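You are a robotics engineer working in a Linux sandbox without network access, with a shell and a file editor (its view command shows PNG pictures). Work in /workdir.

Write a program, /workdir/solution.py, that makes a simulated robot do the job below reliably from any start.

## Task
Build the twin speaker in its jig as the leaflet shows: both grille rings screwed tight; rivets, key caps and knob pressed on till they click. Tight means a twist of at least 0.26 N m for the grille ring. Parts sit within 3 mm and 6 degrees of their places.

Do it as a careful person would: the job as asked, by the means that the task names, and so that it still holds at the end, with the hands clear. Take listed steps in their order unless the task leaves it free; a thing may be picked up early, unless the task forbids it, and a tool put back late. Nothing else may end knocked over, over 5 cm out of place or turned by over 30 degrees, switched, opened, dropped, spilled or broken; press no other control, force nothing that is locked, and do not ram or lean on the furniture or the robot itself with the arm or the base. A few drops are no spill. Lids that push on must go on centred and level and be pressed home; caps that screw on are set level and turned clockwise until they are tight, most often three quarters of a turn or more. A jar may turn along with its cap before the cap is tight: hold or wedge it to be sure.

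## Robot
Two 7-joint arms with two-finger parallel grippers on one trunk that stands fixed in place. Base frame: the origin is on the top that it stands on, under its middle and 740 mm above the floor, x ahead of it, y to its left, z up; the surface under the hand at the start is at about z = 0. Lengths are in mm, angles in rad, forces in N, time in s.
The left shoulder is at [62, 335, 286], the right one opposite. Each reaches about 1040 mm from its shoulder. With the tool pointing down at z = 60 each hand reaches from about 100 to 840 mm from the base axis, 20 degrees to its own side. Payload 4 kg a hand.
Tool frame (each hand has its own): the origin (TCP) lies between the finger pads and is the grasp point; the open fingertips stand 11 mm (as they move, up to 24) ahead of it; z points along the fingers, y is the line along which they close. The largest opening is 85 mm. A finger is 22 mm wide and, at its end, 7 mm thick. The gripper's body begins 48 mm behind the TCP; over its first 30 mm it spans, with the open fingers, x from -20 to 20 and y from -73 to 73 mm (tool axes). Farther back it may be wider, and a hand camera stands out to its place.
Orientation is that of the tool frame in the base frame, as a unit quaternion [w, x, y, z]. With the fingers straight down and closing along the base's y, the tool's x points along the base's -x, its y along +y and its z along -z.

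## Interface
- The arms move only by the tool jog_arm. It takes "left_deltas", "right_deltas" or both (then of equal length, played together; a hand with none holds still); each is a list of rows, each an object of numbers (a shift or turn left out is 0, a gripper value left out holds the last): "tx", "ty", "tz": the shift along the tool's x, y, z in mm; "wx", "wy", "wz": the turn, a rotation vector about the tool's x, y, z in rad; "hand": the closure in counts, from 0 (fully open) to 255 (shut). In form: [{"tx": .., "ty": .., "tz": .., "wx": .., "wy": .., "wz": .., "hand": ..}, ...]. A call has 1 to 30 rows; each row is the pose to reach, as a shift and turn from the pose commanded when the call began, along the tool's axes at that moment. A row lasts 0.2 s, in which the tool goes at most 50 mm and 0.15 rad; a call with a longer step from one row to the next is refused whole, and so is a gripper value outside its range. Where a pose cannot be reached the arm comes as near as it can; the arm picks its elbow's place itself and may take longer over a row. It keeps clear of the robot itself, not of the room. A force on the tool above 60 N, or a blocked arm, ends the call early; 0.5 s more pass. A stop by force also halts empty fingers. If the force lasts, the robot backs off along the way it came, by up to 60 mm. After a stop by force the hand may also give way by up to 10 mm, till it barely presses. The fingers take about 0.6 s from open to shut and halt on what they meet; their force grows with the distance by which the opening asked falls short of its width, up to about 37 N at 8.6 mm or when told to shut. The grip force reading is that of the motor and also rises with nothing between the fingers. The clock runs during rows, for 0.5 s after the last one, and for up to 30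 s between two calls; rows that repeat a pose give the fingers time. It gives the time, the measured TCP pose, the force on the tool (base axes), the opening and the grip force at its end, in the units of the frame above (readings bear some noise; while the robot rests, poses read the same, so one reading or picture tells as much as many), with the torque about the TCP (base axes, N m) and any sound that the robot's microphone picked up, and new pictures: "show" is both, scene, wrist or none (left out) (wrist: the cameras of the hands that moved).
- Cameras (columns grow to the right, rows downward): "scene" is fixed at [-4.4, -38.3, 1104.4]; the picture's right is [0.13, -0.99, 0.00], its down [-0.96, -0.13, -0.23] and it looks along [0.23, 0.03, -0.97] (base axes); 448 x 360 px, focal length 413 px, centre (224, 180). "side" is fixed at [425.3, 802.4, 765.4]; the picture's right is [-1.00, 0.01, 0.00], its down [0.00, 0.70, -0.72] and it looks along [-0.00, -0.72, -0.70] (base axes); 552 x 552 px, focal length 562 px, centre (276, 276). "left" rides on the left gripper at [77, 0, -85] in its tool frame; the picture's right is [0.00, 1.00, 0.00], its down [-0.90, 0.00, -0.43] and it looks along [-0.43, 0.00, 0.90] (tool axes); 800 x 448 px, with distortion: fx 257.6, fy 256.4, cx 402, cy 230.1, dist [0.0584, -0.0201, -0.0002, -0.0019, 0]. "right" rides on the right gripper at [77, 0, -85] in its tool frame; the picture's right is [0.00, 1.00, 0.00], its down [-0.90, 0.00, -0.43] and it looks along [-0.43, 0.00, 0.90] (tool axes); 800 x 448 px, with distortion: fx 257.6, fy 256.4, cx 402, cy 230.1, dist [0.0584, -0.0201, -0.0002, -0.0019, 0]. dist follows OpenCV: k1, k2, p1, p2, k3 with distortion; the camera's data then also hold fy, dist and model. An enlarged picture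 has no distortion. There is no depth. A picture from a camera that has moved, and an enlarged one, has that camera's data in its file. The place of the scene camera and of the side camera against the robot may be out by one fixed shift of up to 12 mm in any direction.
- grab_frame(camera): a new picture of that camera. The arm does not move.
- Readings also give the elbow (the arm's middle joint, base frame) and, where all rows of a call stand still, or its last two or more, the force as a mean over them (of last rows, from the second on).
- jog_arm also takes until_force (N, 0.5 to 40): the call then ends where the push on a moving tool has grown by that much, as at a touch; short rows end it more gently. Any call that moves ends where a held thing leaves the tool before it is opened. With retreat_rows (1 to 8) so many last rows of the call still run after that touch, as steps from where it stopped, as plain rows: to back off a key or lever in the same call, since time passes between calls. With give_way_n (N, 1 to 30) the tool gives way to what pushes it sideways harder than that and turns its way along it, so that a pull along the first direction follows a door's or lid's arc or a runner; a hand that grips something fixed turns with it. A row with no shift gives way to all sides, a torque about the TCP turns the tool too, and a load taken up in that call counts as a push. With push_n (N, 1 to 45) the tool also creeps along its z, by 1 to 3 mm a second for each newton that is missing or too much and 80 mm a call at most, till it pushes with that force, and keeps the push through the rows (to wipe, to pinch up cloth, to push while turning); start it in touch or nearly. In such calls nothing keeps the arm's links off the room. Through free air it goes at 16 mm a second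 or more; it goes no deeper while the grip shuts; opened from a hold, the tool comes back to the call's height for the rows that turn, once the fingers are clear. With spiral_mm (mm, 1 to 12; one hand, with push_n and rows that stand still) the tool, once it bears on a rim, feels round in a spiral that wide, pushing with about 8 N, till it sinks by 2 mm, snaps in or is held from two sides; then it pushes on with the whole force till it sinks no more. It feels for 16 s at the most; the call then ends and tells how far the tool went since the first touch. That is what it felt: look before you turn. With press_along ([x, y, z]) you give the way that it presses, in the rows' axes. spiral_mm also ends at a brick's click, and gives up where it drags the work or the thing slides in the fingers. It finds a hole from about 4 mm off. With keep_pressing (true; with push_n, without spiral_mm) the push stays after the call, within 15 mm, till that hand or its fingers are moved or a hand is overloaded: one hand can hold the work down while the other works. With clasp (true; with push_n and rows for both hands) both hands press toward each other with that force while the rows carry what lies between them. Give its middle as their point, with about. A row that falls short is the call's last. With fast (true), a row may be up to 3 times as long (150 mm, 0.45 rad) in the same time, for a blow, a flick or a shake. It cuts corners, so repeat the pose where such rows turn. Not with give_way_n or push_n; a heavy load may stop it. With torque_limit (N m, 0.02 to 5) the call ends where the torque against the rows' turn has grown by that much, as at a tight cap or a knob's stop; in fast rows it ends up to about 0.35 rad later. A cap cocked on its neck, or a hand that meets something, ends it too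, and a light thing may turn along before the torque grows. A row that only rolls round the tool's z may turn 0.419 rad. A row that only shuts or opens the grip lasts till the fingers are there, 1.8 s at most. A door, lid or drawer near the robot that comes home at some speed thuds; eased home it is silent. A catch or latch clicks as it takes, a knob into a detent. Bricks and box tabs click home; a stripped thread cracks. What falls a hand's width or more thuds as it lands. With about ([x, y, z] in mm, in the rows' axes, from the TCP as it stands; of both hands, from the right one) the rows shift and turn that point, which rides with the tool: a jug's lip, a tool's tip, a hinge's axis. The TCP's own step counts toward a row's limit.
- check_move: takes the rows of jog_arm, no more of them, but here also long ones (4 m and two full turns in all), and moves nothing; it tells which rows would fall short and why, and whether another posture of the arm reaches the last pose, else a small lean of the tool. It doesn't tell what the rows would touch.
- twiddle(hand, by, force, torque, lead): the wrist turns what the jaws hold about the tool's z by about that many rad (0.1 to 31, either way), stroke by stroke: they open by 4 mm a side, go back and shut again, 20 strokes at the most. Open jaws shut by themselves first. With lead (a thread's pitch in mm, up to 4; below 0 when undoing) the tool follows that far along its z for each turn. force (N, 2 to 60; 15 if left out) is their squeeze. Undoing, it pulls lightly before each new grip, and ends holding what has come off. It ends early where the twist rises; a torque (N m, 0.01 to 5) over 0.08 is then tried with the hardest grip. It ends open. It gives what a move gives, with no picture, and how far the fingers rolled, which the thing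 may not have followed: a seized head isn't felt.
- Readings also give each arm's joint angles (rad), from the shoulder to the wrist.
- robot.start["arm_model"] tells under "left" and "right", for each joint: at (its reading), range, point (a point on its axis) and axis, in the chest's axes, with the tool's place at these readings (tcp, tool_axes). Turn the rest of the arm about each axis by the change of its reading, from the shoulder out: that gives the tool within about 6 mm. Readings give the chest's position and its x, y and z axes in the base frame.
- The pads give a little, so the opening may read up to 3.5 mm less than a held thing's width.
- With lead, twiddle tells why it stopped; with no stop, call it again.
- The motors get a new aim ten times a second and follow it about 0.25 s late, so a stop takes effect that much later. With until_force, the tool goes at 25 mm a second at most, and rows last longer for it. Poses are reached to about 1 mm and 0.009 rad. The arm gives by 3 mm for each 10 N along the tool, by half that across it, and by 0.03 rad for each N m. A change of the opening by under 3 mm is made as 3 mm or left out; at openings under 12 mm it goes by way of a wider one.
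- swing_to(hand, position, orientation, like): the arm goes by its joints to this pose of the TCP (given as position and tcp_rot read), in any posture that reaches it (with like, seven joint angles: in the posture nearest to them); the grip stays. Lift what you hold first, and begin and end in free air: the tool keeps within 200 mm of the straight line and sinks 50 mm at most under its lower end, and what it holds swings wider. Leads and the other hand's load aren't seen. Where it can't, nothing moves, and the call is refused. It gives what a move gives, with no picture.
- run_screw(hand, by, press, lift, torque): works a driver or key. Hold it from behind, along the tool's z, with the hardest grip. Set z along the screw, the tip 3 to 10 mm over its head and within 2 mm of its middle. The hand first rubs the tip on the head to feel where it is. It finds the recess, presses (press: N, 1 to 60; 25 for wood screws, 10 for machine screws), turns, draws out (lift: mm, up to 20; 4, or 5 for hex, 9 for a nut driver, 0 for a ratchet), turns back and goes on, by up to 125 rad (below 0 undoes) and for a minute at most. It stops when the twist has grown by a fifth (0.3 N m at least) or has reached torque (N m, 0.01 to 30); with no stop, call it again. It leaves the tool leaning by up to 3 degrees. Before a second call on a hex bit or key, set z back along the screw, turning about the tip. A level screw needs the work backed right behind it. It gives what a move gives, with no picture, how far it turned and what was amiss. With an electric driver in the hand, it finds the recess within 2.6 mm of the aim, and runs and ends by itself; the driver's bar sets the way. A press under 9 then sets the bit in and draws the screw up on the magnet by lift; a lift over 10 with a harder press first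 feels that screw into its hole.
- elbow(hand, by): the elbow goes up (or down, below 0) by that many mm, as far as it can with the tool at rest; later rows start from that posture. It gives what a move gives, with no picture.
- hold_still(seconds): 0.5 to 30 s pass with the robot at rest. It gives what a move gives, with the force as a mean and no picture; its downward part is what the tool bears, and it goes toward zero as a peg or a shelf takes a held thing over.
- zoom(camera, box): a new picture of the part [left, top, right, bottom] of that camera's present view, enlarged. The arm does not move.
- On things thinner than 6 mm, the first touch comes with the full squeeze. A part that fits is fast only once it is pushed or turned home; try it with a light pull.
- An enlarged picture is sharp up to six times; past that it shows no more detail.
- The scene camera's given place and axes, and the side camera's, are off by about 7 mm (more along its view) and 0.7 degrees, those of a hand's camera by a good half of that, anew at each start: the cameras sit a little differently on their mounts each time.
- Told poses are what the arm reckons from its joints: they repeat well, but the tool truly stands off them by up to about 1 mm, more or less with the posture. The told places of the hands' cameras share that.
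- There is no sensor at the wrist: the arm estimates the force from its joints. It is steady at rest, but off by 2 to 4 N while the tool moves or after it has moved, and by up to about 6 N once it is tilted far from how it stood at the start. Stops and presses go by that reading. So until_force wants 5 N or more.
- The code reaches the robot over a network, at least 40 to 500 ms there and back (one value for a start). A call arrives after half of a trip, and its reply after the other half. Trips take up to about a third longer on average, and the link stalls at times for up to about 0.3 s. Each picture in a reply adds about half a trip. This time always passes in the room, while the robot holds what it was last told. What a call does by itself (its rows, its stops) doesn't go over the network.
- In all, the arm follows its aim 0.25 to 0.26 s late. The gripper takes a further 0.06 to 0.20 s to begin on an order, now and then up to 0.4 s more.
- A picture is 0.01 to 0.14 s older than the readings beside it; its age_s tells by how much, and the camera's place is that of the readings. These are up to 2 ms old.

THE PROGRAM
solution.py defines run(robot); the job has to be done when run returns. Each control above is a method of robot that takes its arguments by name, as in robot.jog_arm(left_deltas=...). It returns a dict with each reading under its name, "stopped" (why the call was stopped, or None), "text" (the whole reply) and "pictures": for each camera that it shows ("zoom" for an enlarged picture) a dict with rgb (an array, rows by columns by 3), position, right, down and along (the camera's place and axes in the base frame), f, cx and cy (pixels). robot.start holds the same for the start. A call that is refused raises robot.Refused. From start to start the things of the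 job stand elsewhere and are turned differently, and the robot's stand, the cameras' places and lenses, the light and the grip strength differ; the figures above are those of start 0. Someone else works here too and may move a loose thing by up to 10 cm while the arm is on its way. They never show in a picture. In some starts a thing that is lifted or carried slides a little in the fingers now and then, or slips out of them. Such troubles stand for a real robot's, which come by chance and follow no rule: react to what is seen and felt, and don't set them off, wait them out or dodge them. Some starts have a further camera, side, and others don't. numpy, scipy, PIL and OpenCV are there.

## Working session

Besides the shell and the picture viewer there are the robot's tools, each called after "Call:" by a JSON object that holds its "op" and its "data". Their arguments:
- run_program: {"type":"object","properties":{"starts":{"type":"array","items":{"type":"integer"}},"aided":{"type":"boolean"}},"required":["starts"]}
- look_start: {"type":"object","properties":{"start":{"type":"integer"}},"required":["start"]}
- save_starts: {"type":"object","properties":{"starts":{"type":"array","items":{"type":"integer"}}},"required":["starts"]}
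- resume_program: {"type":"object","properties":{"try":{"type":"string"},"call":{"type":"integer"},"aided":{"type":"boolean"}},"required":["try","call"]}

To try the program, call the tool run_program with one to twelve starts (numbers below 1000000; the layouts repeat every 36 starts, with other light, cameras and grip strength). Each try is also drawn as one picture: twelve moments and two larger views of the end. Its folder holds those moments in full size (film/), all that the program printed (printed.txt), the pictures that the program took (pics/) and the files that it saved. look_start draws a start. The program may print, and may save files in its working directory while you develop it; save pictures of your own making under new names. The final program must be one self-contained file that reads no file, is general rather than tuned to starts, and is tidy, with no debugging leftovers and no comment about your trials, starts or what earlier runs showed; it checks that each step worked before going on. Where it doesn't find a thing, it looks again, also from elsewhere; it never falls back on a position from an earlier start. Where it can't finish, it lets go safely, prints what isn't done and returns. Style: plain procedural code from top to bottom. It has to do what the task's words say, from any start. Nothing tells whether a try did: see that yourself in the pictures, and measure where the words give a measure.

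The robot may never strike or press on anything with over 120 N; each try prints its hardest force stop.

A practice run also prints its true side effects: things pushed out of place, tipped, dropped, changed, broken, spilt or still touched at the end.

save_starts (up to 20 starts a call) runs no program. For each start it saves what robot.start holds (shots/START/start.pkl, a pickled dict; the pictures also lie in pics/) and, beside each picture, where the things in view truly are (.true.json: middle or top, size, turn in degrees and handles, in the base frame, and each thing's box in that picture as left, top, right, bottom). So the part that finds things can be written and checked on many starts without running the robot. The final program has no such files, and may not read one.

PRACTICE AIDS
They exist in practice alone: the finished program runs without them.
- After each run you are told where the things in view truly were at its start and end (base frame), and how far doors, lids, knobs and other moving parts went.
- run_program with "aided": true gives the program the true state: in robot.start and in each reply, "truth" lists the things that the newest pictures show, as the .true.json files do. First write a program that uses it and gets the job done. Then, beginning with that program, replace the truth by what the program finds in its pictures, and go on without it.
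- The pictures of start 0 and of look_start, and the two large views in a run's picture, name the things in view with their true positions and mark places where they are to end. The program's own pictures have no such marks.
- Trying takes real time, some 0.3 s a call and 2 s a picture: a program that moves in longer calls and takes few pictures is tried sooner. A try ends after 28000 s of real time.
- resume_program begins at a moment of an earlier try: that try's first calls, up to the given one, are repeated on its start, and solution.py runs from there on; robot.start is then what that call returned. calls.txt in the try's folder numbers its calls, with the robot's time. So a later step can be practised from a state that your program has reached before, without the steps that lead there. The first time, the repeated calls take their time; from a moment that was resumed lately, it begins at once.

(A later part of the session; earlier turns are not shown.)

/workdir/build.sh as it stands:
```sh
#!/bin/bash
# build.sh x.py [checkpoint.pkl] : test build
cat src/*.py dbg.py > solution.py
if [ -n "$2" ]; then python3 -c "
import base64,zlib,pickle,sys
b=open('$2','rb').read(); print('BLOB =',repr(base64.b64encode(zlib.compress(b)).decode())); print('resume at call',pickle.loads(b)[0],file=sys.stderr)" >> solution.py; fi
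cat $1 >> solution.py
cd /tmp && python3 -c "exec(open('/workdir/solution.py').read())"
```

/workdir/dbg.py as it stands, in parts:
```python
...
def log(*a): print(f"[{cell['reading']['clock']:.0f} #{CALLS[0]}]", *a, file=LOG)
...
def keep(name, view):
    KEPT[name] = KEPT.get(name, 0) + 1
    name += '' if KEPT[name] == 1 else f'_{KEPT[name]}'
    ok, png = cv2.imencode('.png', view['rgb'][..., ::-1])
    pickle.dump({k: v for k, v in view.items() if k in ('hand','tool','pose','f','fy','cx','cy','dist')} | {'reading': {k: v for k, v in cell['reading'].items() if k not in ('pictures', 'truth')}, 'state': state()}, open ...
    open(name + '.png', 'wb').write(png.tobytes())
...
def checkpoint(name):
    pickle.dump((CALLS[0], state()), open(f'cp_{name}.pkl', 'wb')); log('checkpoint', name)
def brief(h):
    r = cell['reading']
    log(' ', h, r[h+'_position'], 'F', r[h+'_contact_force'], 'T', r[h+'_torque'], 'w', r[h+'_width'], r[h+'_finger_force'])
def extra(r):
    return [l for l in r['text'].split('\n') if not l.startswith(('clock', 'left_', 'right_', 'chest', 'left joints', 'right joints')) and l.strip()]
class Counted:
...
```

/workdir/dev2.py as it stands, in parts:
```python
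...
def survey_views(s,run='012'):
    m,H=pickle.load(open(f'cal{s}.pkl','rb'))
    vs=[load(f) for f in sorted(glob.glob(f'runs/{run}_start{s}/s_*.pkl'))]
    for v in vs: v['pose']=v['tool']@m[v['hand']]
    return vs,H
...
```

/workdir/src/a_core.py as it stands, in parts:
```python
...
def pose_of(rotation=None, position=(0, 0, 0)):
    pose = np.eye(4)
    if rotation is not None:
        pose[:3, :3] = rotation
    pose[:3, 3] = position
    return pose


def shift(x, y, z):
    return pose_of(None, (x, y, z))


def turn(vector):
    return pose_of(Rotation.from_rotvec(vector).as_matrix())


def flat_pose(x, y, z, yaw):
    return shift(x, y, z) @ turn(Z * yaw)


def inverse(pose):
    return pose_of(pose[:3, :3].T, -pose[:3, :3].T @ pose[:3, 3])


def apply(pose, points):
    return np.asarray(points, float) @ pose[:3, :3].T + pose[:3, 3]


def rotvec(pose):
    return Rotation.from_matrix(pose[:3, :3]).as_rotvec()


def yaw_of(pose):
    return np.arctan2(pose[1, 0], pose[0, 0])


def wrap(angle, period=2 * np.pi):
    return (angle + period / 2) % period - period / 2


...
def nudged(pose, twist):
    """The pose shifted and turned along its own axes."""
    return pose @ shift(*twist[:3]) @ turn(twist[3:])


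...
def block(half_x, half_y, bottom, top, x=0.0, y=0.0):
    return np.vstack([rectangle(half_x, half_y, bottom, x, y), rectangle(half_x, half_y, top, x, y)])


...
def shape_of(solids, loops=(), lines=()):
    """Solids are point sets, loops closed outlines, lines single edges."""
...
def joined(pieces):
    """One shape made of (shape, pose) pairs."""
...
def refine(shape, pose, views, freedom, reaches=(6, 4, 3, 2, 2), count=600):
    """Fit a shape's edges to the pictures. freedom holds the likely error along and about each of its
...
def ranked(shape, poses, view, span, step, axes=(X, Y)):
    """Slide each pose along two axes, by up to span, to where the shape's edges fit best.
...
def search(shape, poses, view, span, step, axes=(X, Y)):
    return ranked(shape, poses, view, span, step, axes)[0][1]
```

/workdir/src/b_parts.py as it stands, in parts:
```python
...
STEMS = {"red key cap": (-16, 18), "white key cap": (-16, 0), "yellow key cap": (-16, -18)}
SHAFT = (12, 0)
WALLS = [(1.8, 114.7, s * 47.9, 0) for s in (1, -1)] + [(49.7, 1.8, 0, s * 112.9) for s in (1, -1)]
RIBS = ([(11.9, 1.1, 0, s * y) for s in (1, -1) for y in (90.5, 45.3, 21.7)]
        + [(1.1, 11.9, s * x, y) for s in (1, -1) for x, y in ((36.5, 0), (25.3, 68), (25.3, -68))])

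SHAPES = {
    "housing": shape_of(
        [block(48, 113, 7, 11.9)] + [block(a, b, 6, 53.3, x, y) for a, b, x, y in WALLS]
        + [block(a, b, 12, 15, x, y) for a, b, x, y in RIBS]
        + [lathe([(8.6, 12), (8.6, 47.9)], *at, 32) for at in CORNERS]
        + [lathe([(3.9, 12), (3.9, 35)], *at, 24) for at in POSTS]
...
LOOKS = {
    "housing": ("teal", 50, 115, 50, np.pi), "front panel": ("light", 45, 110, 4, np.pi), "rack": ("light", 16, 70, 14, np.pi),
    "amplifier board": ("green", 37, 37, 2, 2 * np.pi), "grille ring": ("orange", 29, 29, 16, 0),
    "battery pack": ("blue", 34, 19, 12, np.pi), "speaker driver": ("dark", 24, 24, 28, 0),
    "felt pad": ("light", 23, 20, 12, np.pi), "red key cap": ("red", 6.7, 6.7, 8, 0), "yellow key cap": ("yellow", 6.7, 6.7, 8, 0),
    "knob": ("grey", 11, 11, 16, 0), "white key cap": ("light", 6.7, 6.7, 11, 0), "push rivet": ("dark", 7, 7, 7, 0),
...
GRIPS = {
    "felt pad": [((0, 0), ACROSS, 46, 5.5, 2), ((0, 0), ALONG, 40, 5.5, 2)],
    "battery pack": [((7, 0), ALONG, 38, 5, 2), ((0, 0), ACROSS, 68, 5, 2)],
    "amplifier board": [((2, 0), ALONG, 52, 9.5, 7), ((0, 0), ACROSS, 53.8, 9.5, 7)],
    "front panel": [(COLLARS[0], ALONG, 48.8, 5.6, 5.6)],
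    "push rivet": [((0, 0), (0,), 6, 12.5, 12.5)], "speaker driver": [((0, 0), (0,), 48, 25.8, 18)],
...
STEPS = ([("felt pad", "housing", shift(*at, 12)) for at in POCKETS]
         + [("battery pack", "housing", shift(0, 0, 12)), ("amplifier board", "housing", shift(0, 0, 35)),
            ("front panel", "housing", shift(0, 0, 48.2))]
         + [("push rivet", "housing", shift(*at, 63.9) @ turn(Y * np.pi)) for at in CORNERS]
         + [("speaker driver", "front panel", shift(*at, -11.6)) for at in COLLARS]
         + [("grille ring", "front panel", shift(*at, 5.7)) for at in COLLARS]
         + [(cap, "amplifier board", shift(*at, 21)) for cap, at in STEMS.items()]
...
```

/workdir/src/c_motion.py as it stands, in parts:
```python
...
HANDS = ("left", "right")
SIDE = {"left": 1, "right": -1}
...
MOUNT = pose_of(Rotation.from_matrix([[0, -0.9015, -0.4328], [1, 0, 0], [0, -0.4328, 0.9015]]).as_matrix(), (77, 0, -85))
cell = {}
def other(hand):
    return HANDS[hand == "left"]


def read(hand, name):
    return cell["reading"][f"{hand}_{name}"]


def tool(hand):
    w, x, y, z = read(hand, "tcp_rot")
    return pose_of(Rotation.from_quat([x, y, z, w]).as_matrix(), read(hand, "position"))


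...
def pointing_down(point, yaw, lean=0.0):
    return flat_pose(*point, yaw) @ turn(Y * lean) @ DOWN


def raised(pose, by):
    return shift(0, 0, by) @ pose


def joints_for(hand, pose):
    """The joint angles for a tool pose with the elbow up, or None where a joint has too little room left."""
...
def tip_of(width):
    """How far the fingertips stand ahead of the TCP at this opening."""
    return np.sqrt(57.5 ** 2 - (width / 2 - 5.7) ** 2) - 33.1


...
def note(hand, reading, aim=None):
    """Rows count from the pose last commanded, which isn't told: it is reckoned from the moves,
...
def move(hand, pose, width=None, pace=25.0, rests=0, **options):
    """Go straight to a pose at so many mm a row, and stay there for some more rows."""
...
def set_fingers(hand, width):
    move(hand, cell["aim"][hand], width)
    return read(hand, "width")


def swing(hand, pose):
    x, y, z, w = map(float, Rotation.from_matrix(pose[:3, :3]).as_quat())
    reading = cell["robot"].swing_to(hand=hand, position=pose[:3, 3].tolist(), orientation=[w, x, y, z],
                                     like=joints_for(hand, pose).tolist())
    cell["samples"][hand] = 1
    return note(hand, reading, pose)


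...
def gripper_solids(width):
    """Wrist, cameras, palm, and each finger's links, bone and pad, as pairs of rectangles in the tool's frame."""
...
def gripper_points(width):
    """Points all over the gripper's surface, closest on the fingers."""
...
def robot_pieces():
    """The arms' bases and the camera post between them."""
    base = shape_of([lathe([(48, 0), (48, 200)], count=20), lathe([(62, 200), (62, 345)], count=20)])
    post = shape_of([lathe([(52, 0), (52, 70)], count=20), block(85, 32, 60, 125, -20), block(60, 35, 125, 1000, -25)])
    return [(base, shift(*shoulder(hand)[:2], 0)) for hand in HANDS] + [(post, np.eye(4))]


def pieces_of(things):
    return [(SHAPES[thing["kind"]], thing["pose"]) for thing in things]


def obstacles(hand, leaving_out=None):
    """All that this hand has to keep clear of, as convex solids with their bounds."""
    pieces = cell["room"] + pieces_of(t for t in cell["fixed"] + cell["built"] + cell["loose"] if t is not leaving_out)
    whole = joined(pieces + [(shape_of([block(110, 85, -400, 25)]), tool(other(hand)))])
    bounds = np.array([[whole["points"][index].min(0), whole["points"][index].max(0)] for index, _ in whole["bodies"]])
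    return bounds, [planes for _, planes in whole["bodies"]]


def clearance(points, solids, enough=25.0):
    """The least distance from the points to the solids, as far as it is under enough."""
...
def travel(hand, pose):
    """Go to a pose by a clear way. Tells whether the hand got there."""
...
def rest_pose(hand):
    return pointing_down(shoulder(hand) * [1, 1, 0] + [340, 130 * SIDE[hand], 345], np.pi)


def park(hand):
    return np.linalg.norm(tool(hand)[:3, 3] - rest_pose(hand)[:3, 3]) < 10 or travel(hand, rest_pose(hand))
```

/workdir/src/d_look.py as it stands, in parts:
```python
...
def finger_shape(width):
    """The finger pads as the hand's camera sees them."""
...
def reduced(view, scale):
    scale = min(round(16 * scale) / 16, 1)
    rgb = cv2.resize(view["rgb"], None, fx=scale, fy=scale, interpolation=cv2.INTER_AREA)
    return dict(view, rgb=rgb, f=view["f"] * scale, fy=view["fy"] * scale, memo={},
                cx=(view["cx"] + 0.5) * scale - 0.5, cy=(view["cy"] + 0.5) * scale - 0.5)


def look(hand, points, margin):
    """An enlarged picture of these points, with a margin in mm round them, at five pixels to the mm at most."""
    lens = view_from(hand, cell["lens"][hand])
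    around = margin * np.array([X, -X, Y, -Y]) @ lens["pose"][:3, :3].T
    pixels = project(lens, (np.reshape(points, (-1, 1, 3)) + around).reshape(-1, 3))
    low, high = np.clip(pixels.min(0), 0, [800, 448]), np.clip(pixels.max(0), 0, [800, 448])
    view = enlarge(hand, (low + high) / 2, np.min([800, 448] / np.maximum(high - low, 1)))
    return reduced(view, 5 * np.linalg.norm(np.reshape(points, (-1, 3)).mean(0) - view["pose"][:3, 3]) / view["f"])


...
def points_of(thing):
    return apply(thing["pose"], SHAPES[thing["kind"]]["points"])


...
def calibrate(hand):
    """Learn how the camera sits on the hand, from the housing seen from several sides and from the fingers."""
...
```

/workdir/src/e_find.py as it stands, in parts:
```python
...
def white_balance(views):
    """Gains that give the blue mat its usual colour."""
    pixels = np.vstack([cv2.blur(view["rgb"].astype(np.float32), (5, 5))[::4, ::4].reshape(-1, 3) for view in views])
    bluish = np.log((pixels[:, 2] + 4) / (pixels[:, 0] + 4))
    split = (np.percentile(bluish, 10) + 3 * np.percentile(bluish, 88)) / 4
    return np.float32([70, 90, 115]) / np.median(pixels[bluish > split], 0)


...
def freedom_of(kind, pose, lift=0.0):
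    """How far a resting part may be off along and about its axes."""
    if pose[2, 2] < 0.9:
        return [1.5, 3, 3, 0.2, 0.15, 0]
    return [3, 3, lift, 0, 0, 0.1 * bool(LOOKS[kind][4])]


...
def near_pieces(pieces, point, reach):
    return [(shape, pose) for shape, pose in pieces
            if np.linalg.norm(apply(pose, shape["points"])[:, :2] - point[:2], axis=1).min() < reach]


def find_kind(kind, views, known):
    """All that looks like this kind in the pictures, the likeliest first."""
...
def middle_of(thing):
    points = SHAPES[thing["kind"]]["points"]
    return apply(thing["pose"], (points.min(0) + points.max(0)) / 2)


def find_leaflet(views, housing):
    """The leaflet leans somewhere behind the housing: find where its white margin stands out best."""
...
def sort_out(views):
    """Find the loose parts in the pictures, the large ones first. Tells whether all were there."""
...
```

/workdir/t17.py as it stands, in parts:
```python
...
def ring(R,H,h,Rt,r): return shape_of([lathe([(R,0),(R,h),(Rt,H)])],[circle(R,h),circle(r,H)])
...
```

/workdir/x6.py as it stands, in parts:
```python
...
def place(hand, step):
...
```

View /workdir/v/a.png

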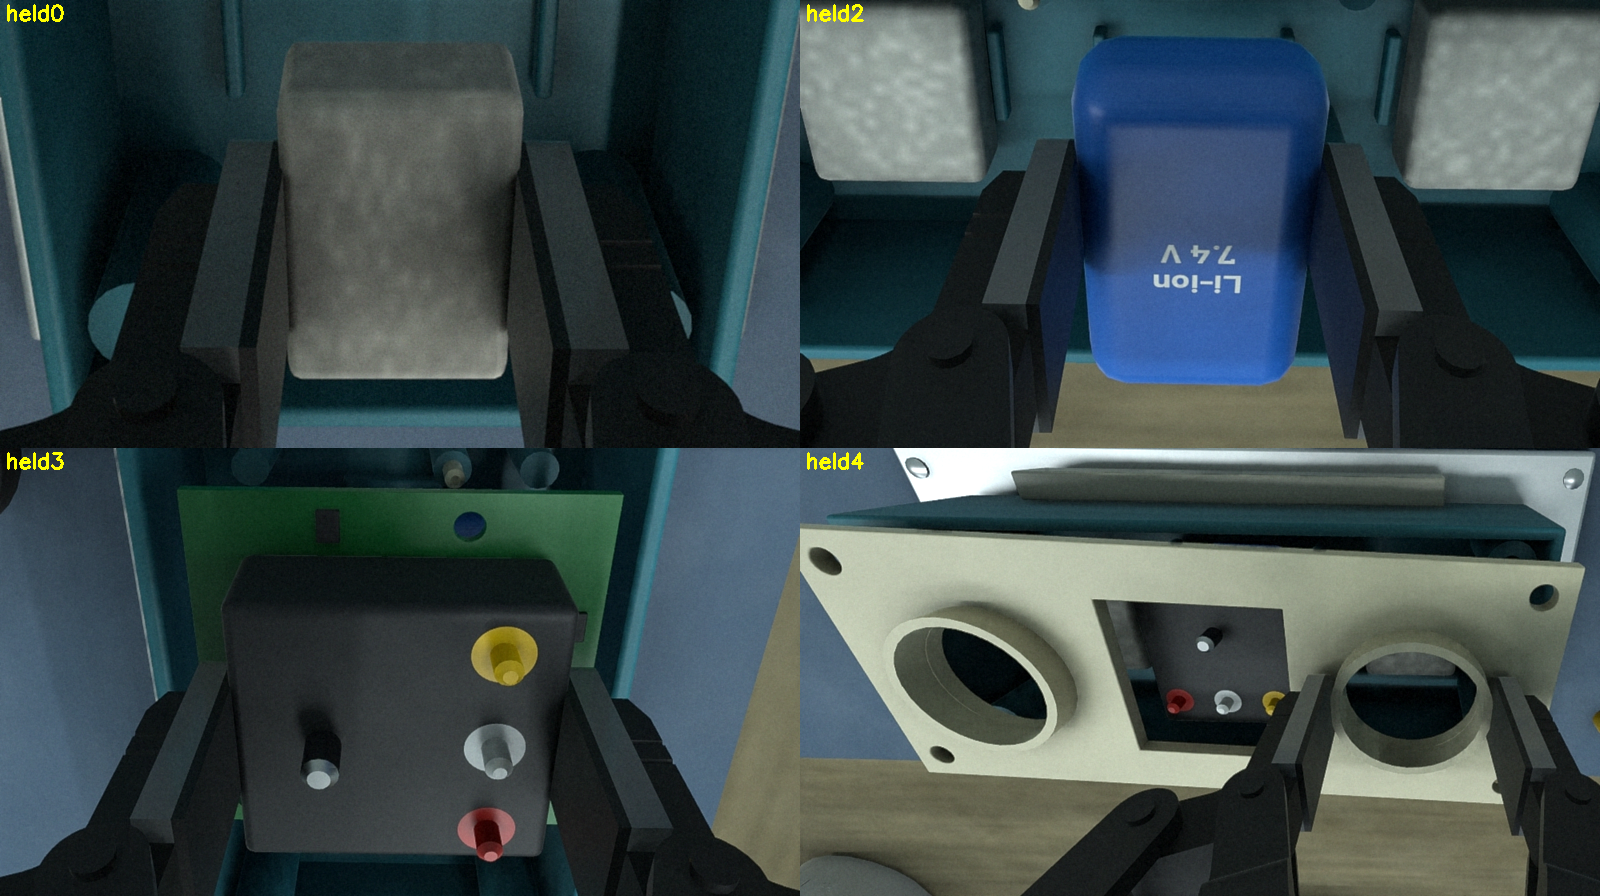

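```bash
cd /workdir; cp -r src src_old1
python3 - <<'E'
import re
def sub(f,a,b):
    s=open(f).read(); assert a in s,(f,a); open(f,'w').write(s.replace(a,b,1))
sub('src/b_parts.py','("grille ring", "front panel", shift(*at, 5.7))','("grille ring", "front panel", shift(*at, 10.2))')
sub('src/b_parts.py','SHAFT = (12, 0)\n','SHAFT = (12, 0)\nPUSH_FITS = ("push rivet", *STEMS, "knob")\nTHREAD_PITCH, THREAD_DEPTH, TIGHTENING_TORQUE = 3.0, 4.5, 0.45\n')
sub('src/c_motion.py','[(shape_of([block(110, 85, -400, 25)]), tool(other(hand)))]','[(shape_of(gripper_solids(read(other(hand), "width"))), tool(other(hand)))]')
E
cat > src/f_plan.py <<'E'


# ---------------------------------------------------------------- choosing grips

def symmetries(kind):
    period = LOOKS[kind][4] or np.pi / 12
    return [turn(Z * angle) for angle in np.arange(round(2 * np.pi / period)) * period]


def upright(thing):
    return thing["pose"][2, 2] > 0.9


def grips_on(kind, lean=0.0, building=True):
    """(tool pose in the part's frame, width) pairs. A leaning finger takes the part with its lower corner."""
    grips = []
    for (x, y), yaws, width, *tips in GRIPS[kind]:
        pivot = shift(-4 * np.sign(lean), 0, 5 - tip_of(width))
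        for yaw in yaws:
            pose = pointing_down((x, y, 0), yaw, lean) @ pivot
            lowest = apply(pose, finger_shape(width)["points"])[:, 2].min()
            grips.append((raised(pose, tips[not building] - lowest), width))
    return grips


def opening_for(width):
    return min(width + 12, 85)


def pose_cost(hand, pose, points, solids):
    """How awkward a tool pose is for the arm and for lack of room; infinite where it won't do."""
    joints = joints_for(hand, pose)
    if joints is None or joints_for(hand, raised(pose, 80)) is None or pose[1, 3] * SIDE[hand] < -290:
        return np.inf
    room = clearance(apply(raised(pose, 3), points), solids, 14)
    if room < 1.5 or clearance(apply(raised(pose, 60), points[::2]), solids, 8) < 8:
        return np.inf
    return 40 / room + 0.3 * joints[6] ** 2 + 2 * (joints[3] - 1.7) ** 2


def best_pose(hand, poses, opening, solids, extra=lambda pose: 0.0):
    points = gripper_points(opening)
    costs = [pose_cost(hand, pose, points, solids) + extra(pose) for pose in poses]
    return min(costs), poses[int(np.argmin(costs))]


def placing_pose(hand, kind, place, grip, width):
    """The best tool pose for building a part in, with the camera over the housing if it can be."""
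    middle = cell["housing"]["pose"][:2, 3]
    return best_pose(hand, [place @ twin @ grip for twin in symmetries(kind)], width + 5, obstacles(hand),
                     lambda pose: np.linalg.norm(apply(pose, 77 * X)[:2] - middle) / 30)


def picking_plans(thing, grips, extra=0.0):
    """Ways for either hand to take a part with one of these grips, the best first."""
    twins = symmetries(thing["kind"]) if upright(thing) else [np.eye(4)]
    plans = []
    for hand in HANDS:
        solids = obstacles(hand, thing)
        for grip, width in grips:
            cost, pose = best_pose(hand, [thing["pose"] @ twin @ grip for twin in twins], opening_for(width), solids)
            plans.append({"cost": cost + extra, "hand": hand, "thing": thing, "grip": inverse(thing["pose"]) @ pose, "width": width})
    return best_first(plans)


def best_first(plans):
    return sorted((plan for plan in plans if plan["cost"] < np.inf), key=lambda plan: plan["cost"])


def rivet_plans(thing):
    """Ways to take a rivet by its pin, so that the other hand can take its head."""
    if not upright(thing):
        return picking_plans(thing, [(pose_of(np.column_stack([Z, -Y, X]), (5 - tip_of(6), 0, 24.5)), 6)], 8)
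    return best_first(plan for lean in (0, 0.3, -0.3, 0.5, -0.5)
                      for plan in picking_plans(thing, grips_on("push rivet", lean), 20 * abs(lean)))


def direct_plans(thing, place):
    """Ways to take a part that also suit its place, the best first."""
    if thing["kind"] == "push rivet":
        return rivet_plans(thing)
    plans = picking_plans(thing, grips_on(thing["kind"])) if upright(thing) else []
    for plan in plans:
        plan["cost"] += placing_pose(plan["hand"], thing["kind"], place, plan["grip"], plan["width"])[0]
    return best_first(plans)


def free_places(kind, solids):
    """Poses on the table for a part, the roomiest and nearest to the housing first."""
    size, middle = np.hypot(*LOOKS[kind][1:3]), cell["housing"]["pose"][:3, 3]
    spots = [(x, y) for x in range(200, 640, 25) for y in middle[1] + np.arange(-450, 451, 25)]
    costs = [np.hypot(x - 400, y - middle[1]) / 12 - clearance(np.array([[x, y, 5.0]]), solids, size + 55) for x, y in spots]
    return [flat_pose(*spots[k], 0, yaw) for k in np.argsort(costs)[:40] for yaw in np.arange(8) * np.pi / 4]


def places_for(hand, kind, grip, width):
    """The free places where this hand can set a part down with this grip."""
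    solids, points = obstacles(hand), gripper_points(opening_for(width))
    return (place for place in free_places(kind, solids) if pose_cost(hand, place @ grip, points, solids) < 9)


def moving_plan(thing, place):
    """A way to take a part, leaning if need be, to a free spot from where it can be built in. None where there is none."""
    for lean in (0, 0.3, 0.45, 0.62) if upright(thing) else ():
        grips = [grip for by in {lean, -lean} for grip in grips_on(thing["kind"], by, False)]
        for plan in picking_plans(thing, grips)[:2]:
            for spot in places_for(plan["hand"], thing["kind"], plan["grip"], plan["width"]):
                if direct_plans(dict(thing, pose=spot), place):
                    return dict(plan, spot=spot)
    return None


def plan_for(kind, place):
    """The best way to get a part of this kind nearer to its place. None where there is none."""
    things = [thing for thing in cell["loose"] if thing["kind"] == kind]
    plans = best_first(plan for thing in things for plan in direct_plans(thing, place))
    return plans[0] if plans else next(filter(None, (moving_plan(thing, place) for thing in things)), None)
E
cat > src/g_hand.py <<'E'


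# ---------------------------------------------------------------- taking and carrying

def pieces_round(thing, reach):
    others = [t for t in cell["fixed"] + cell["built"] + cell["loose"] if t is not thing]
    return near_pieces(cell["room"] + pieces_of(others), middle_of(thing), reach)


def holding(hand):
    """Whether the fingers still have their part. One that has slipped out is struck off."""
    held = cell["held"][hand]
    if held and (read(hand, "width") < held["read"] / 2 or read(hand, "finger_force") < 8):
        log('LOST', held['kind']); brief(hand)  #DBG
        cell["held"][hand] = None
    return cell["held"][hand] is not None


def grasp(hand, kind, pose, width):
    """Shut the fingers on a part that stands at this pose. Tells whether they met its width."""
    opening = set_fingers(hand, 0)
    brief(hand)  #DBG
    if not (width / 3 if kind == "felt pad" else width - 4) < opening < width + 2.5:
        set_fingers(hand, opening_for(width))
        return False
    cell["held"][hand] = {"kind": kind, "grip": inverse(tool(hand)) @ pose, "width": width, "read": opening}
    return True


def take(plan):
    """Look at a part from two places, close the fingers on it and lift it. Tells whether they hold it."""
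    hand, thing, width = plan["hand"], plan["thing"], plan["width"]
    kind, shape, level = thing["kind"], SHAPES[thing["kind"]], thing["pose"][2, 3]
    points, solids = gripper_points(opening_for(width)), obstacles(hand)
    vantages = [raised(thing["pose"] @ plan["grip"], 70 + LOOKS[kind][2] / 2) @ shift(-back, 0, 0) for back in (65, 35, 0)]
    vantage = next((v for v in vantages if joints_for(hand, v) is not None and clearance(apply(v, points), solids, 15) >= 15), vantages[-1])
    set_fingers(hand, opening_for(width))
    if not travel(hand, vantage):
        log('no way to vantage')  #DBG
        return False
    known = pieces_round(thing, LOOKS[kind][2] + 80)
    views = [look(hand, points_of(thing), 14, known)]
    pose = search(shape, [thing["pose"] @ turn(Z * by) for by in (0, -0.04, 0.04)[:1 + 2 * bool(LOOKS[kind][4])]], views[0], 8, 0.6)
    pose, found = refine(shape, pose, views, freedom_of(kind, pose))
    keep(f'take{len(cell["built"])}a', views[0]); log('look1', kind, round(found, 2), pose[:3, 3] - thing['pose'][:3, 3])  #DBG
    if found < 0.5:
        return False
    thing["pose"] = pose
    move(hand, raised(pose @ plan["grip"], 35))
    views.append(look(hand, points_of(thing), 6, known))
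    pose = refine(shape, pose, views, freedom_of(kind, pose, 1.0), (8, 6, 4, 3, 2, 2))[0]
    found = refine(shape, pose, views[1:], [0.1] * 3 + [0] * 3, (2,))[1]
    keep(f'take{len(cell["built"])}b', views[1]); log('look2', kind, round(found, 2), pose[:3, 3] - thing['pose'][:3, 3], pose[:3, 3])  #DBG
    if found < 0.45:
        return False
    thing["pose"] = raised(pose, 0.4 * (level - pose[2, 3]))
    goal = thing["pose"] @ plan["grip"]
    reached = not move(hand, goal, pace=4, until_force=9)["stopped"]
    off = (inverse(tool(hand)) @ goal)[1, 3]
    if reached and grasp(hand, kind, goal @ shift(0, -off, 0) @ inverse(plan["grip"]), width):
        cell["loose"] = [t for t in cell["loose"] if t is not thing]
    move(hand, raised(goal, 35), pace=10)
    return holding(hand)


def fit_held(hand):
    """See how the part sits in the fingers, where it may have slid or turned. Tells whether it is still held."""
    if not holding(hand):
        return False
    held = cell["held"][hand]
    tip = shift(0, 0, tip_of(held["width"]) - 4)
    shape = joined([(SHAPES[held["kind"]], inverse(tip) @ held["grip"])])
    if held["kind"] == "felt pad":
        shape = shape_of([shape["points"] * [1, read(hand, "width") / held["width"], 1]])
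    frame = tool(hand) @ tip
    view = look(hand, apply(frame, shape["points"]), 8)
    keep(f'held{len(cell["built"])}', view)  #DBG
    yaws = (-0.04, 0, 0.04) if held["kind"] == "front panel" else (0,)
    stubby = held["kind"] in (*STEMS, "knob")
    freedom = [0.3, 0.5, 3, 0, 0, 0] if stubby else [3, 1, 3, 0.03, 0.1, 0.05]
    starts = [nudged(frame, [*(-slide * frame[2, :3]), 0, nod, yaw]) for slide in (0, 2.5, 5)
              for nod in np.arange(-3, 4) * 0.06 if nod == 0 or not stubby for yaw in yaws]
    starts = [frame] + [pose for _, pose in ranked(shape, starts, view, 3, 0.75, (frame[:3, 0], frame[:3, 1]))[:4]]
    pose, found = max((refine(shape, start, [view], freedom, (9, 6, 4, 3, 2, 2)) for start in starts), key=lambda fit: fit[1])
    log('held', round(found, 2), (inverse(frame) @ pose)[:3, 3], 1e3 * rotvec(inverse(frame) @ pose))  #DBG
    if found > 0.55:
        held["grip"] = inverse(tool(hand)) @ pose @ inverse(tip) @ held["grip"]
    return holding(hand)


def let_go(hand, room):
    """Open the fingers by so much and lift them clear."""
    set_fingers(hand, min(cell["held"][hand]["width"] + room, 85))
    cell["held"][hand] = None
    move(hand, raised(tool(hand), 40), pace=10)


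def set_down(hand, spot):
    """Stand the held part on the table. Tells whether it got there."""
    held = cell["held"][hand]
    if not (travel(hand, raised(spot @ inverse(held["grip"]), 25)) and fit_held(hand)):
        return False
    goal = spot @ inverse(held["grip"])
    move(hand, raised(goal, 6), pace=5, until_force=8)
    move(hand, raised(goal, -4), pace=1, until_force=6)
    log('set down', spot[:3, 3], (inverse(goal) @ tool(hand))[:3, 3])  #DBG
    let_go(hand, 12)
    cell["loose"].append({"kind": held["kind"], "pose": spot})
    return True


def hand_over(giver):
    """Turn a rivet over: the other hand takes it by its head. Tells whether that hand has it."""
    taker, held, twins = other(giver), cell["held"][giver], symmetries("push rivet")
    meet = shift(*cell["housing"]["pose"][:2, 3], 0) @ shift(140, 0, 125) @ turn(X * -SIDE[giver] * np.pi / 2)
    cost, pose = best_pose(giver, [meet @ twin @ inverse(held["grip"]) for twin in twins], held["width"], obstacles(giver),
                           lambda pose: 20 * (pose[2, 2] - pose[2, 0]))
    if not (cost < np.inf and travel(giver, pose) and fit_held(giver)):
        return False
    rivet = tool(giver) @ held["grip"]
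    goal = max((rivet @ twin @ shift(0, 0, 8 - tip_of(14)) for twin in twins), key=lambda pose: pose[2, 0])
    set_fingers(taker, 26)
    if not (travel(taker, goal @ shift(0, 0, -50)) and holding(giver)):
        return False
    if not move(taker, goal, pace=3, until_force=8)["stopped"] and grasp(taker, "push rivet", rivet, 14):
        set_fingers(giver, 24)
        cell["held"][giver] = None
    move(taker, goal @ shift(0, 0, -50), pace=10)
    return holding(taker) and park(giver)
E
cat > src/h_build.py <<'E'


# ---------------------------------------------------------------- building in

# Where to aim, along the tool's x and y, in one try after another.
AIMS = [(0, 0), (0, 0), (1.1, 0), (-1.1, 0), (0, 1.1), (0, -1.1), (2.2, 0), (-2.2, 0)]


def built(kind, near):
    return min((thing for thing in [cell["housing"]] + cell["built"] if thing["kind"] == kind),
               key=lambda thing: np.linalg.norm(thing["pose"][:3, 3] - near[:3, 3]))


def place_of(step):
    return built(step[1], cell["housing"]["pose"])["pose"] @ step[2]


def covering(hand, thing):
    """What may hide a thing that is built in."""
    held = cell["held"][hand]
    carried = [(SHAPES[held["kind"]], tool(hand) @ held["grip"])] if held else []
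    return carried + pieces_of(t for t in [cell["housing"]] + cell["built"] if t is not thing)


def locate(hand, things, near):
    """See afresh where things that are built in stand, from the hand's present place."""
    view = look(hand, [near, apply(tool(hand), [60, 0, 40])], 45)
    keep(f'base{len(cell["built"])}', view)  #DBG
    for thing in things:
        pose, found = refine(SHAPES[thing["kind"]], thing["pose"], [dict(view, covers=view["covers"] + covering(hand, thing))],
                             [1, 1, 0.7, 0, 0, 0.006 * bool(LOOKS[thing["kind"]][4])], (7, 5, 4, 3, 2, 2), 1200)
        log('locate', thing['kind'], round(found, 2), (inverse(thing['pose']) @ pose)[:3, 3], round(1e3 * rotvec(inverse(thing['pose']) @ pose)[2], 1), pose[:3, 3])  #DBG
        if found > 0.55:
            thing["pose"] = pose


def lower(hand, step, twin, height):
    """Bring the part down on its place. While it lands too high, lift it, look again and try beside that.
    A ring has to pass over its driver, which may sit off the middle of the collar."""
    kind = step[0]
    things = [built(name, place_of(step)) for name in [step[1]] + ["speaker driver"] * (kind == "grille ring")]
    for aim in AIMS:
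        if not fit_held(hand):
            return False
        locate(hand, things, place_of(step)[:3, 3])
        goal = place_of(step) @ twin @ inverse(cell["held"][hand]["grip"]) @ shift(*aim, 0)
        aside = (things[-1]["pose"] - place_of(step))[:2, 3] * (kind == "grille ring")
        way = [shift(*aside, 5) @ goal, raised(goal, 5)] * (kind == "grille ring") + [raised(goal, -4)]
        move(hand, shift(*aside, height - 9) @ goal, pace=10)
        touched = any(move(hand, pose, pace=1.2, until_force=6)["stopped"] for pose in way)
        log('touch', kind, aim, aside, (inverse(goal) @ tool(hand))[:3, 3], 1e3 * rotvec(inverse(goal) @ tool(hand))); brief(hand)  #DBG
        if not holding(hand):
            return False
        if touched and tool(hand)[2, 3] - goal[2, 3] < 4 and (kind not in PUSH_FITS or press_home(hand)):
            return True
        move(hand, raised(tool(hand), goal[2, 3] + height - tool(hand)[2, 3]), pace=5)
    return False


def press_home(hand):
    """Push harder and harder till the part clicks."""
    for force in (12, 18, 24, 30):
        if cell["reading"].get("heard") == "snap":
            break
        move(hand, cell["aim"][hand], rests=7, push_n=force)
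        log('push', force); brief(hand)  #DBG
    return cell["reading"].get("heard") == "snap"


def seated(hand, thing):
    """Whether a part that has been let go shows in its place."""
    shape = SHAPES[thing["kind"]]
    view = look(hand, points_of(thing), 12, covering(hand, thing))
    keep(f'seat{len(cell["built"])}', view)  #DBG
    pose, found = refine(shape, thing["pose"], [view], [1.5, 1.5, 1.2, 0.015, 0.015, 0.02 * bool(LOOKS[thing["kind"]][4])], (12, 9, 6, 4, 3, 2, 2))
    off = np.linalg.norm(apply(pose, shape["points"]) - points_of(thing), axis=1).max()
    log('SEAT', thing['kind'], round(found, 2), round(off, 2), (inverse(thing['pose']) @ pose)[:3, 3], 1e3 * rotvec(inverse(thing['pose']) @ pose))  #DBG
    return found > 0.55 and off < 3.5


def tighten(hand, ring):
    """Turn a ring that lies on its collar till the twist has risen. Tells whether it did."""
    over = tool(hand)
    grip = grips_on("grille ring")[0][0]
    move(hand, flat_pose(*ring["pose"][:3, 3], yaw_of(over @ inverse(grip))) @ grip, 70, pace=4, until_force=9)
    tight = False
    for _ in range(3):
        reading = note(hand, cell["robot"].twiddle(hand=hand, by=12.0, force=40, torque=TIGHTENING_TORQUE, lead=THREAD_PITCH))
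        brief(hand)  #DBG
        tight = "rose to the torque" in reading["text"]
        if tight:
            break
    move(hand, raised(tool(hand), 40), pace=10)
    ring["pose"] = raised(ring["pose"], -THREAD_DEPTH)
    return tight and seated(hand, ring)


def build_in(hand, step):
    """Put the held part in its place and make it fast. Tells whether it is."""
    kind, held = step[0], cell["held"][hand]
    cost, pose = placing_pose(hand, kind, place_of(step), inverse(held["grip"]), held["width"])
    twin = inverse(place_of(step)) @ pose @ held["grip"]
    height = {"speaker driver": 35, "grille ring": 28}.get(kind, 25)
    log('place', kind, hand, round(cost, 1))  #DBG
    if not (cost < np.inf and travel(hand, raised(pose, height)) and lower(hand, step, twin, height)):
        return False
    let_go(hand, 6)
    thing = {"kind": kind, "pose": place_of(step)}
    if not (seated(hand, thing) or kind in PUSH_FITS) or kind == "grille ring" and not tighten(hand, thing):
        return False
    cell["built"].append(thing)
    return True
E
rm src/h_job.py
cat > src/i_job.py <<'E'


# ---------------------------------------------------------------- the job

# Points under each hand's camera (x, y on its own side) and the camera's height, for a first and a second look round.
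ROUNDS = [([(330, 330), (600, 330), (560, 60), (330, 60)], 430),
          ([(260, 200), (400, 450), (560, 450), (520, 200), (450, -20), (280, 20)], 380)]


def make_room():
    """The robot's own parts, and the walls along the far and the right edge of the table."""
    if "housing" not in cell:
        return robot_pieces()
    walls = shape_of([block(50, 900, 0, 900, 540, 0), block(900, 50, 0, 900, 0, -800)])
    return robot_pieces() + [(walls, shift(*cell["housing"]["pose"][:2, 3], 0))]


def begin(robot):
    start = robot.start
    cell.clear()
    cell.update(robot=robot, reading=start, mount=dict.fromkeys(HANDS, MOUNT), samples=dict.fromkeys(HANDS, 1),
                held=dict.fromkeys(HANDS), fixed=[], built=[], loose=[], gain={}, table=[(0, -700), (760, 700)])
    cell["shoulder"] = {hand: np.array(start["arm_model"][hand]["point"][0]) * [1, 1, 0] + start["chest position"] for hand in HANDS}
    cell["lens"] = {hand: dict(start["pictures"][hand], rgb=None) for hand in HANDS}
    cell["aim"] = {hand: tool(hand) for hand in HANDS}
    cell["room"] = make_room()
    for hand in HANDS:
        move(hand, raised(tool(hand), max(345 - tool(hand)[2, 3], 0)))
        swing(hand, rest_pose(hand))


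def get_bearings():
    """Find the housing, learn the cameras' places from it, and find all else. Tells whether the housing was found."""
    views = []
    for hand in HANDS:
        for places, height in ROUNDS:
            views += survey_views(hand, places, height)
            cell["gain"][hand] = white_balance([view for view in views if view["hand"] == hand])
            cell["fixed"] = cell["fixed"] or [thing for thing in find_kind("housing", views, cell["room"])[:1] if thing["score"] > 0.3]
            if cell["fixed"]:
                break
        else:
            return False
        housing = cell["housing"] = cell["fixed"][0]
        housing["pose"] = flat_pose(*housing["pose"][:3, 3], wrap(yaw_of(housing["pose"]), np.pi))
        if not calibrate(hand):
            return False
        park(hand)
    for view in views:
        view["pose"] = view["tool"] @ cell["mount"][view["hand"]]
    [keep(f's{k}', v) for k, v in enumerate(views)]  #DBG
    x, y = housing["pose"][:2, 3]
    cell["table"], cell["room"] = [(0, y - 660), (x + 460, y + 660)], make_room()
    cell["fixed"] += [{"kind": "jig", "pose": housing["pose"]},
                      find_leaflet([view for view in views if view["pose"][0, 3] > 500], housing["pose"])]
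    if not sort_out(views):
        survey()
    return True


def survey():
    """Look the whole table over again, and from other places too while a part is missing."""
    views = []
    for places, height in ROUNDS:
        for hand in HANDS:
            park(other(hand))
            views += survey_views(hand, places, height)
        [keep(f'r{len(cell["built"])}_{k}', v) for k, v in enumerate(views)]  #DBG
        if sort_out(views):
            return


def put_away(hand):
    """Stand what the hand still holds on a free spot of the table."""
    if holding(hand):
        held = cell["held"][hand]
        spot = next(places_for(hand, held["kind"], inverse(held["grip"]), held["width"]), None)
        if spot is not None:
            set_down(hand, spot)


def fetch(step):
    """Get a part for this step into a hand, held as it is to be built in. Gives that hand, or None."""
    for _ in range(3):
        plan = plan_for(step[0], place_of(step))
        log('PLAN', step[0], plan and (plan['hand'], round(plan['cost'], 1), plan['grip'][:3, 2].round(2), 'spot' in plan))  #DBG
        if not (plan and park(other(plan["hand"])) and take(plan)):
            return None
        hand = plan["hand"]
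        if "spot" not in plan:
            return hand if step[0] != "push rivet" else other(hand) if hand_over(hand) else None
        if not set_down(hand, plan["spot"]):
            return None
    return None


def do_step(step):
    """Build one part in. After a mishap, look where everything is now and begin the step again."""
    for _ in range(4):
        hand = fetch(step)
        if hand and build_in(hand, step):
            checkpoint(len(cell['built']))  #DBG
            return True
        log('MISHAP', step[0])  #DBG
        for hand in HANDS:
            put_away(hand)
        survey()
    return False


def work_through():
    for step in STEPS[len(cell["built"]):]:
        if not do_step(step):
            return


def run(robot):
    robot = Counted(robot)  #DBG
    begin(robot)
    if get_bearings():
        checkpoint(0)  #DBG
        work_through()
    for hand in HANDS:
        park(hand)
    left = [step[0] for step in STEPS[len(cell["built"]):]]
    print("Not built in: " + ", ".join(left) if left else "The speaker is built.")
    log('END', left)  #DBG
E
python3 - <<'E'
def sub(f,a,b):
    s=open(f).read(); assert a in s,(f,a); open(f,'w').write(s.replace(a,b,1))
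sub('src/d_look.py','''def look(hand, points, margin):
    """An enlarged picture of these points, with a margin in mm round them, at five pixels to the mm at most."""''','''def look(hand, points, margin, covers=()):
    """An enlarged picture of these points, with a margin in mm round them, at five pixels to the mm at most.
    covers are (shape, pose) pairs that may hide something in it."""''')
sub('src/d_look.py','''    return reduced(view, 5 *''','''    view["covers"] += covers
    return reduced(view, 5 *''')
E
cat t10.py; cat t11.py
```

```text
from dev2 import *
ims=[]
for s in map(int,sys.argv[1:]):
    offline(s); vs,H=survey_views(s)
    cell['gain']={h:white_balance([v for v in vs if v['hand']==h]) for h in HANDS}
    cell['table']=np.array([[0,H[1,3]-660],[H[0,3]+460,H[1,3]+660]])
    known=list(cell['room']); t0=time.time(); T=truth(s); found=[]
    print('start',s,[np.float32([70,90,115])/g for g in cell['gain'].values()])
    for kind in LOOKS:
        t=time.time(); res=find_kind(kind,vs,known); n=COUNT.get(kind,1); txt=''
        for k,r in enumerate(res[:n+2]):
            e=min([np.linalg.norm(middle_of(r)[:2]-u['centre'][:2]) for u in T if u['name'].endswith(kind)]+[99])
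            txt+=f" {'|' if k==n else ''}{r['score']:.2f}({e:.0f}{'L' if r['pose'][2,2]<.9 else ''})"
        print(f'  {kind.split()[0]+kind[-3:]}{txt}',end='')
        known+=pieces_of(res[:n]); found+=res[:n]
        if kind=='housing':
            L=find_leaflet([v for v in vs if v['pose'][0,3]>500],H); print(' leaflet',L['pose'][:2,3]-H[:2,3],round(yaw_of(L['pose']),2),round(L['score'],2),round(time.time()-t,1),end='')
            known+=[(SHAPES['jig'],H),(shape_of([block(46,111,12,50)]),H)]+pieces_of([L]); found.append(L)
    print('\n  time',round(time.time()-t0,1))
    ims+=[draw(vs[k],pieces_of(found)+cell['room']+[(SHAPES['jig'],H)],1.3)[::-1,::-1] for k in (3,4,6)]
montage(ims[:9],3,scale=.8)
from dev2 import *
import dev2
def fake(cp, rd):
    n, st = pickle.load(open(cp,'rb'))
    cell.clear(); cell.update(st); cell['reading']=pickle.load(open(rd,'rb'))['reading']; cell['room']=make_room()
fake('runs/013_start0/cp_0.pkl','runs/013_start0/s0.pkl')
for t in cell['loose']: print(t['kind'], t['pose'][:3,3], round(yaw_of(t['pose']),2), round(t['score'],2))
step=STEPS[0]; place=cell['housing']['pose']@step[2]
for th in cell['loose']:
    if th['kind']==step[0]:
        for hand in HANDS:
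            for grip,width in grips_on(th['kind']):
                c,p=picking_pose(hand,th,grip,width); c2,p2=placing_pose(hand,th['kind'],place,grip,width)
                print(hand,width,c,c2)
                pts=gripper_points(width+5); b,pl=obstacles(hand)
                P=apply(raised(p2,3),pts)
                print([ (k,round(float((P@pl[k][:,:3].T+pl[k][:,3]).max(1).min()),1)) for k in range(len(pl)) if (P@pl[k][:,:3].T+pl[k][:,3]).max(1).min()<4])
print('---- all steps')
for step in STEPS:
    kind,on,seat=step
    place=base_of(on)['pose']@seat
    for hand in HANDS:
        for grip,width in (grips_on(kind)[::2] if kind!='push rivet' else [(turn(Z*0)@shift(0,0,7.5-tip_of(14)),14)]):
            c,p=placing_pose(hand,kind,place,grip,width)
            print(kind,hand,width,round(c,1),round(clearance(apply(raised(p,3),gripper_points(width+5)),obstacles(hand)),1), round(clearance(apply(raised(p,0),gripper_points(width+5)),obstacles(hand)),1), p[:3,3],round(yaw_of(p),2))
    cell['built'].append({'kind':kind,'pose':place})
```

```bash
cd /workdir; python3 t10.py 4 17 2>&1 | cut -c1-600; : > x0.py; ./build.sh x0.py; wc -l solution.py
```

```text
start 4 [array([68.96, 85.08, 97.96], dtype=float32), array([61.36, 78.16, 93.2 ], dtype=float32)]
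  housinging 0.77(99) leaflet [248.   0.] 0.0 2.4 0.9  frontnel 0.91(1)  rackack 0.82(99)  amplifierard 0.96(0)  grilleing 0.95(2) 0.94(2)  batteryack 0.98(1)  speakerver 0.91(3) 0.88(2)  feltpad 0.93(1) 0.78(3)  redcap 0.90(2)  yellowcap 0.90(1)  knobnob 0.66(99) |0.37(99)  whitecap 0.93(2)  pushvet 0.78(1) 0.66(1L) 0.61(0L) 0.57(2) |0.31(99L) 0.25(99L)
  time 5.2
start 17 [array([ 87.56, 106.04, 125.56], dtype=float32), array([ 66.56,  87.04, 106.4 ], dtype=float32)]
  housinging 0.85(99) leaflet [264.  30.] 0.03 2.33 0.8  frontnel 0.94(1)  rackack 0.83(99)  amplifierard 0.92(2)  grilleing 0.99(1) 0.94(0)  batteryack 0.98(0)  speakerver 0.90(1) 0.89(1)  feltpad 0.88(1) 0.87(2)  redcap 1.00(1)  yellowcap 0.96(2)  knobnob 0.77(99) |0.35(99)  whitecap 0.70(1)  pushvet 0.84(1) 0.73(1L) 0.71(0) 0.65(1) |0.42(85L) 0.33(99L)
  time 4.6
1438 solution.py
```

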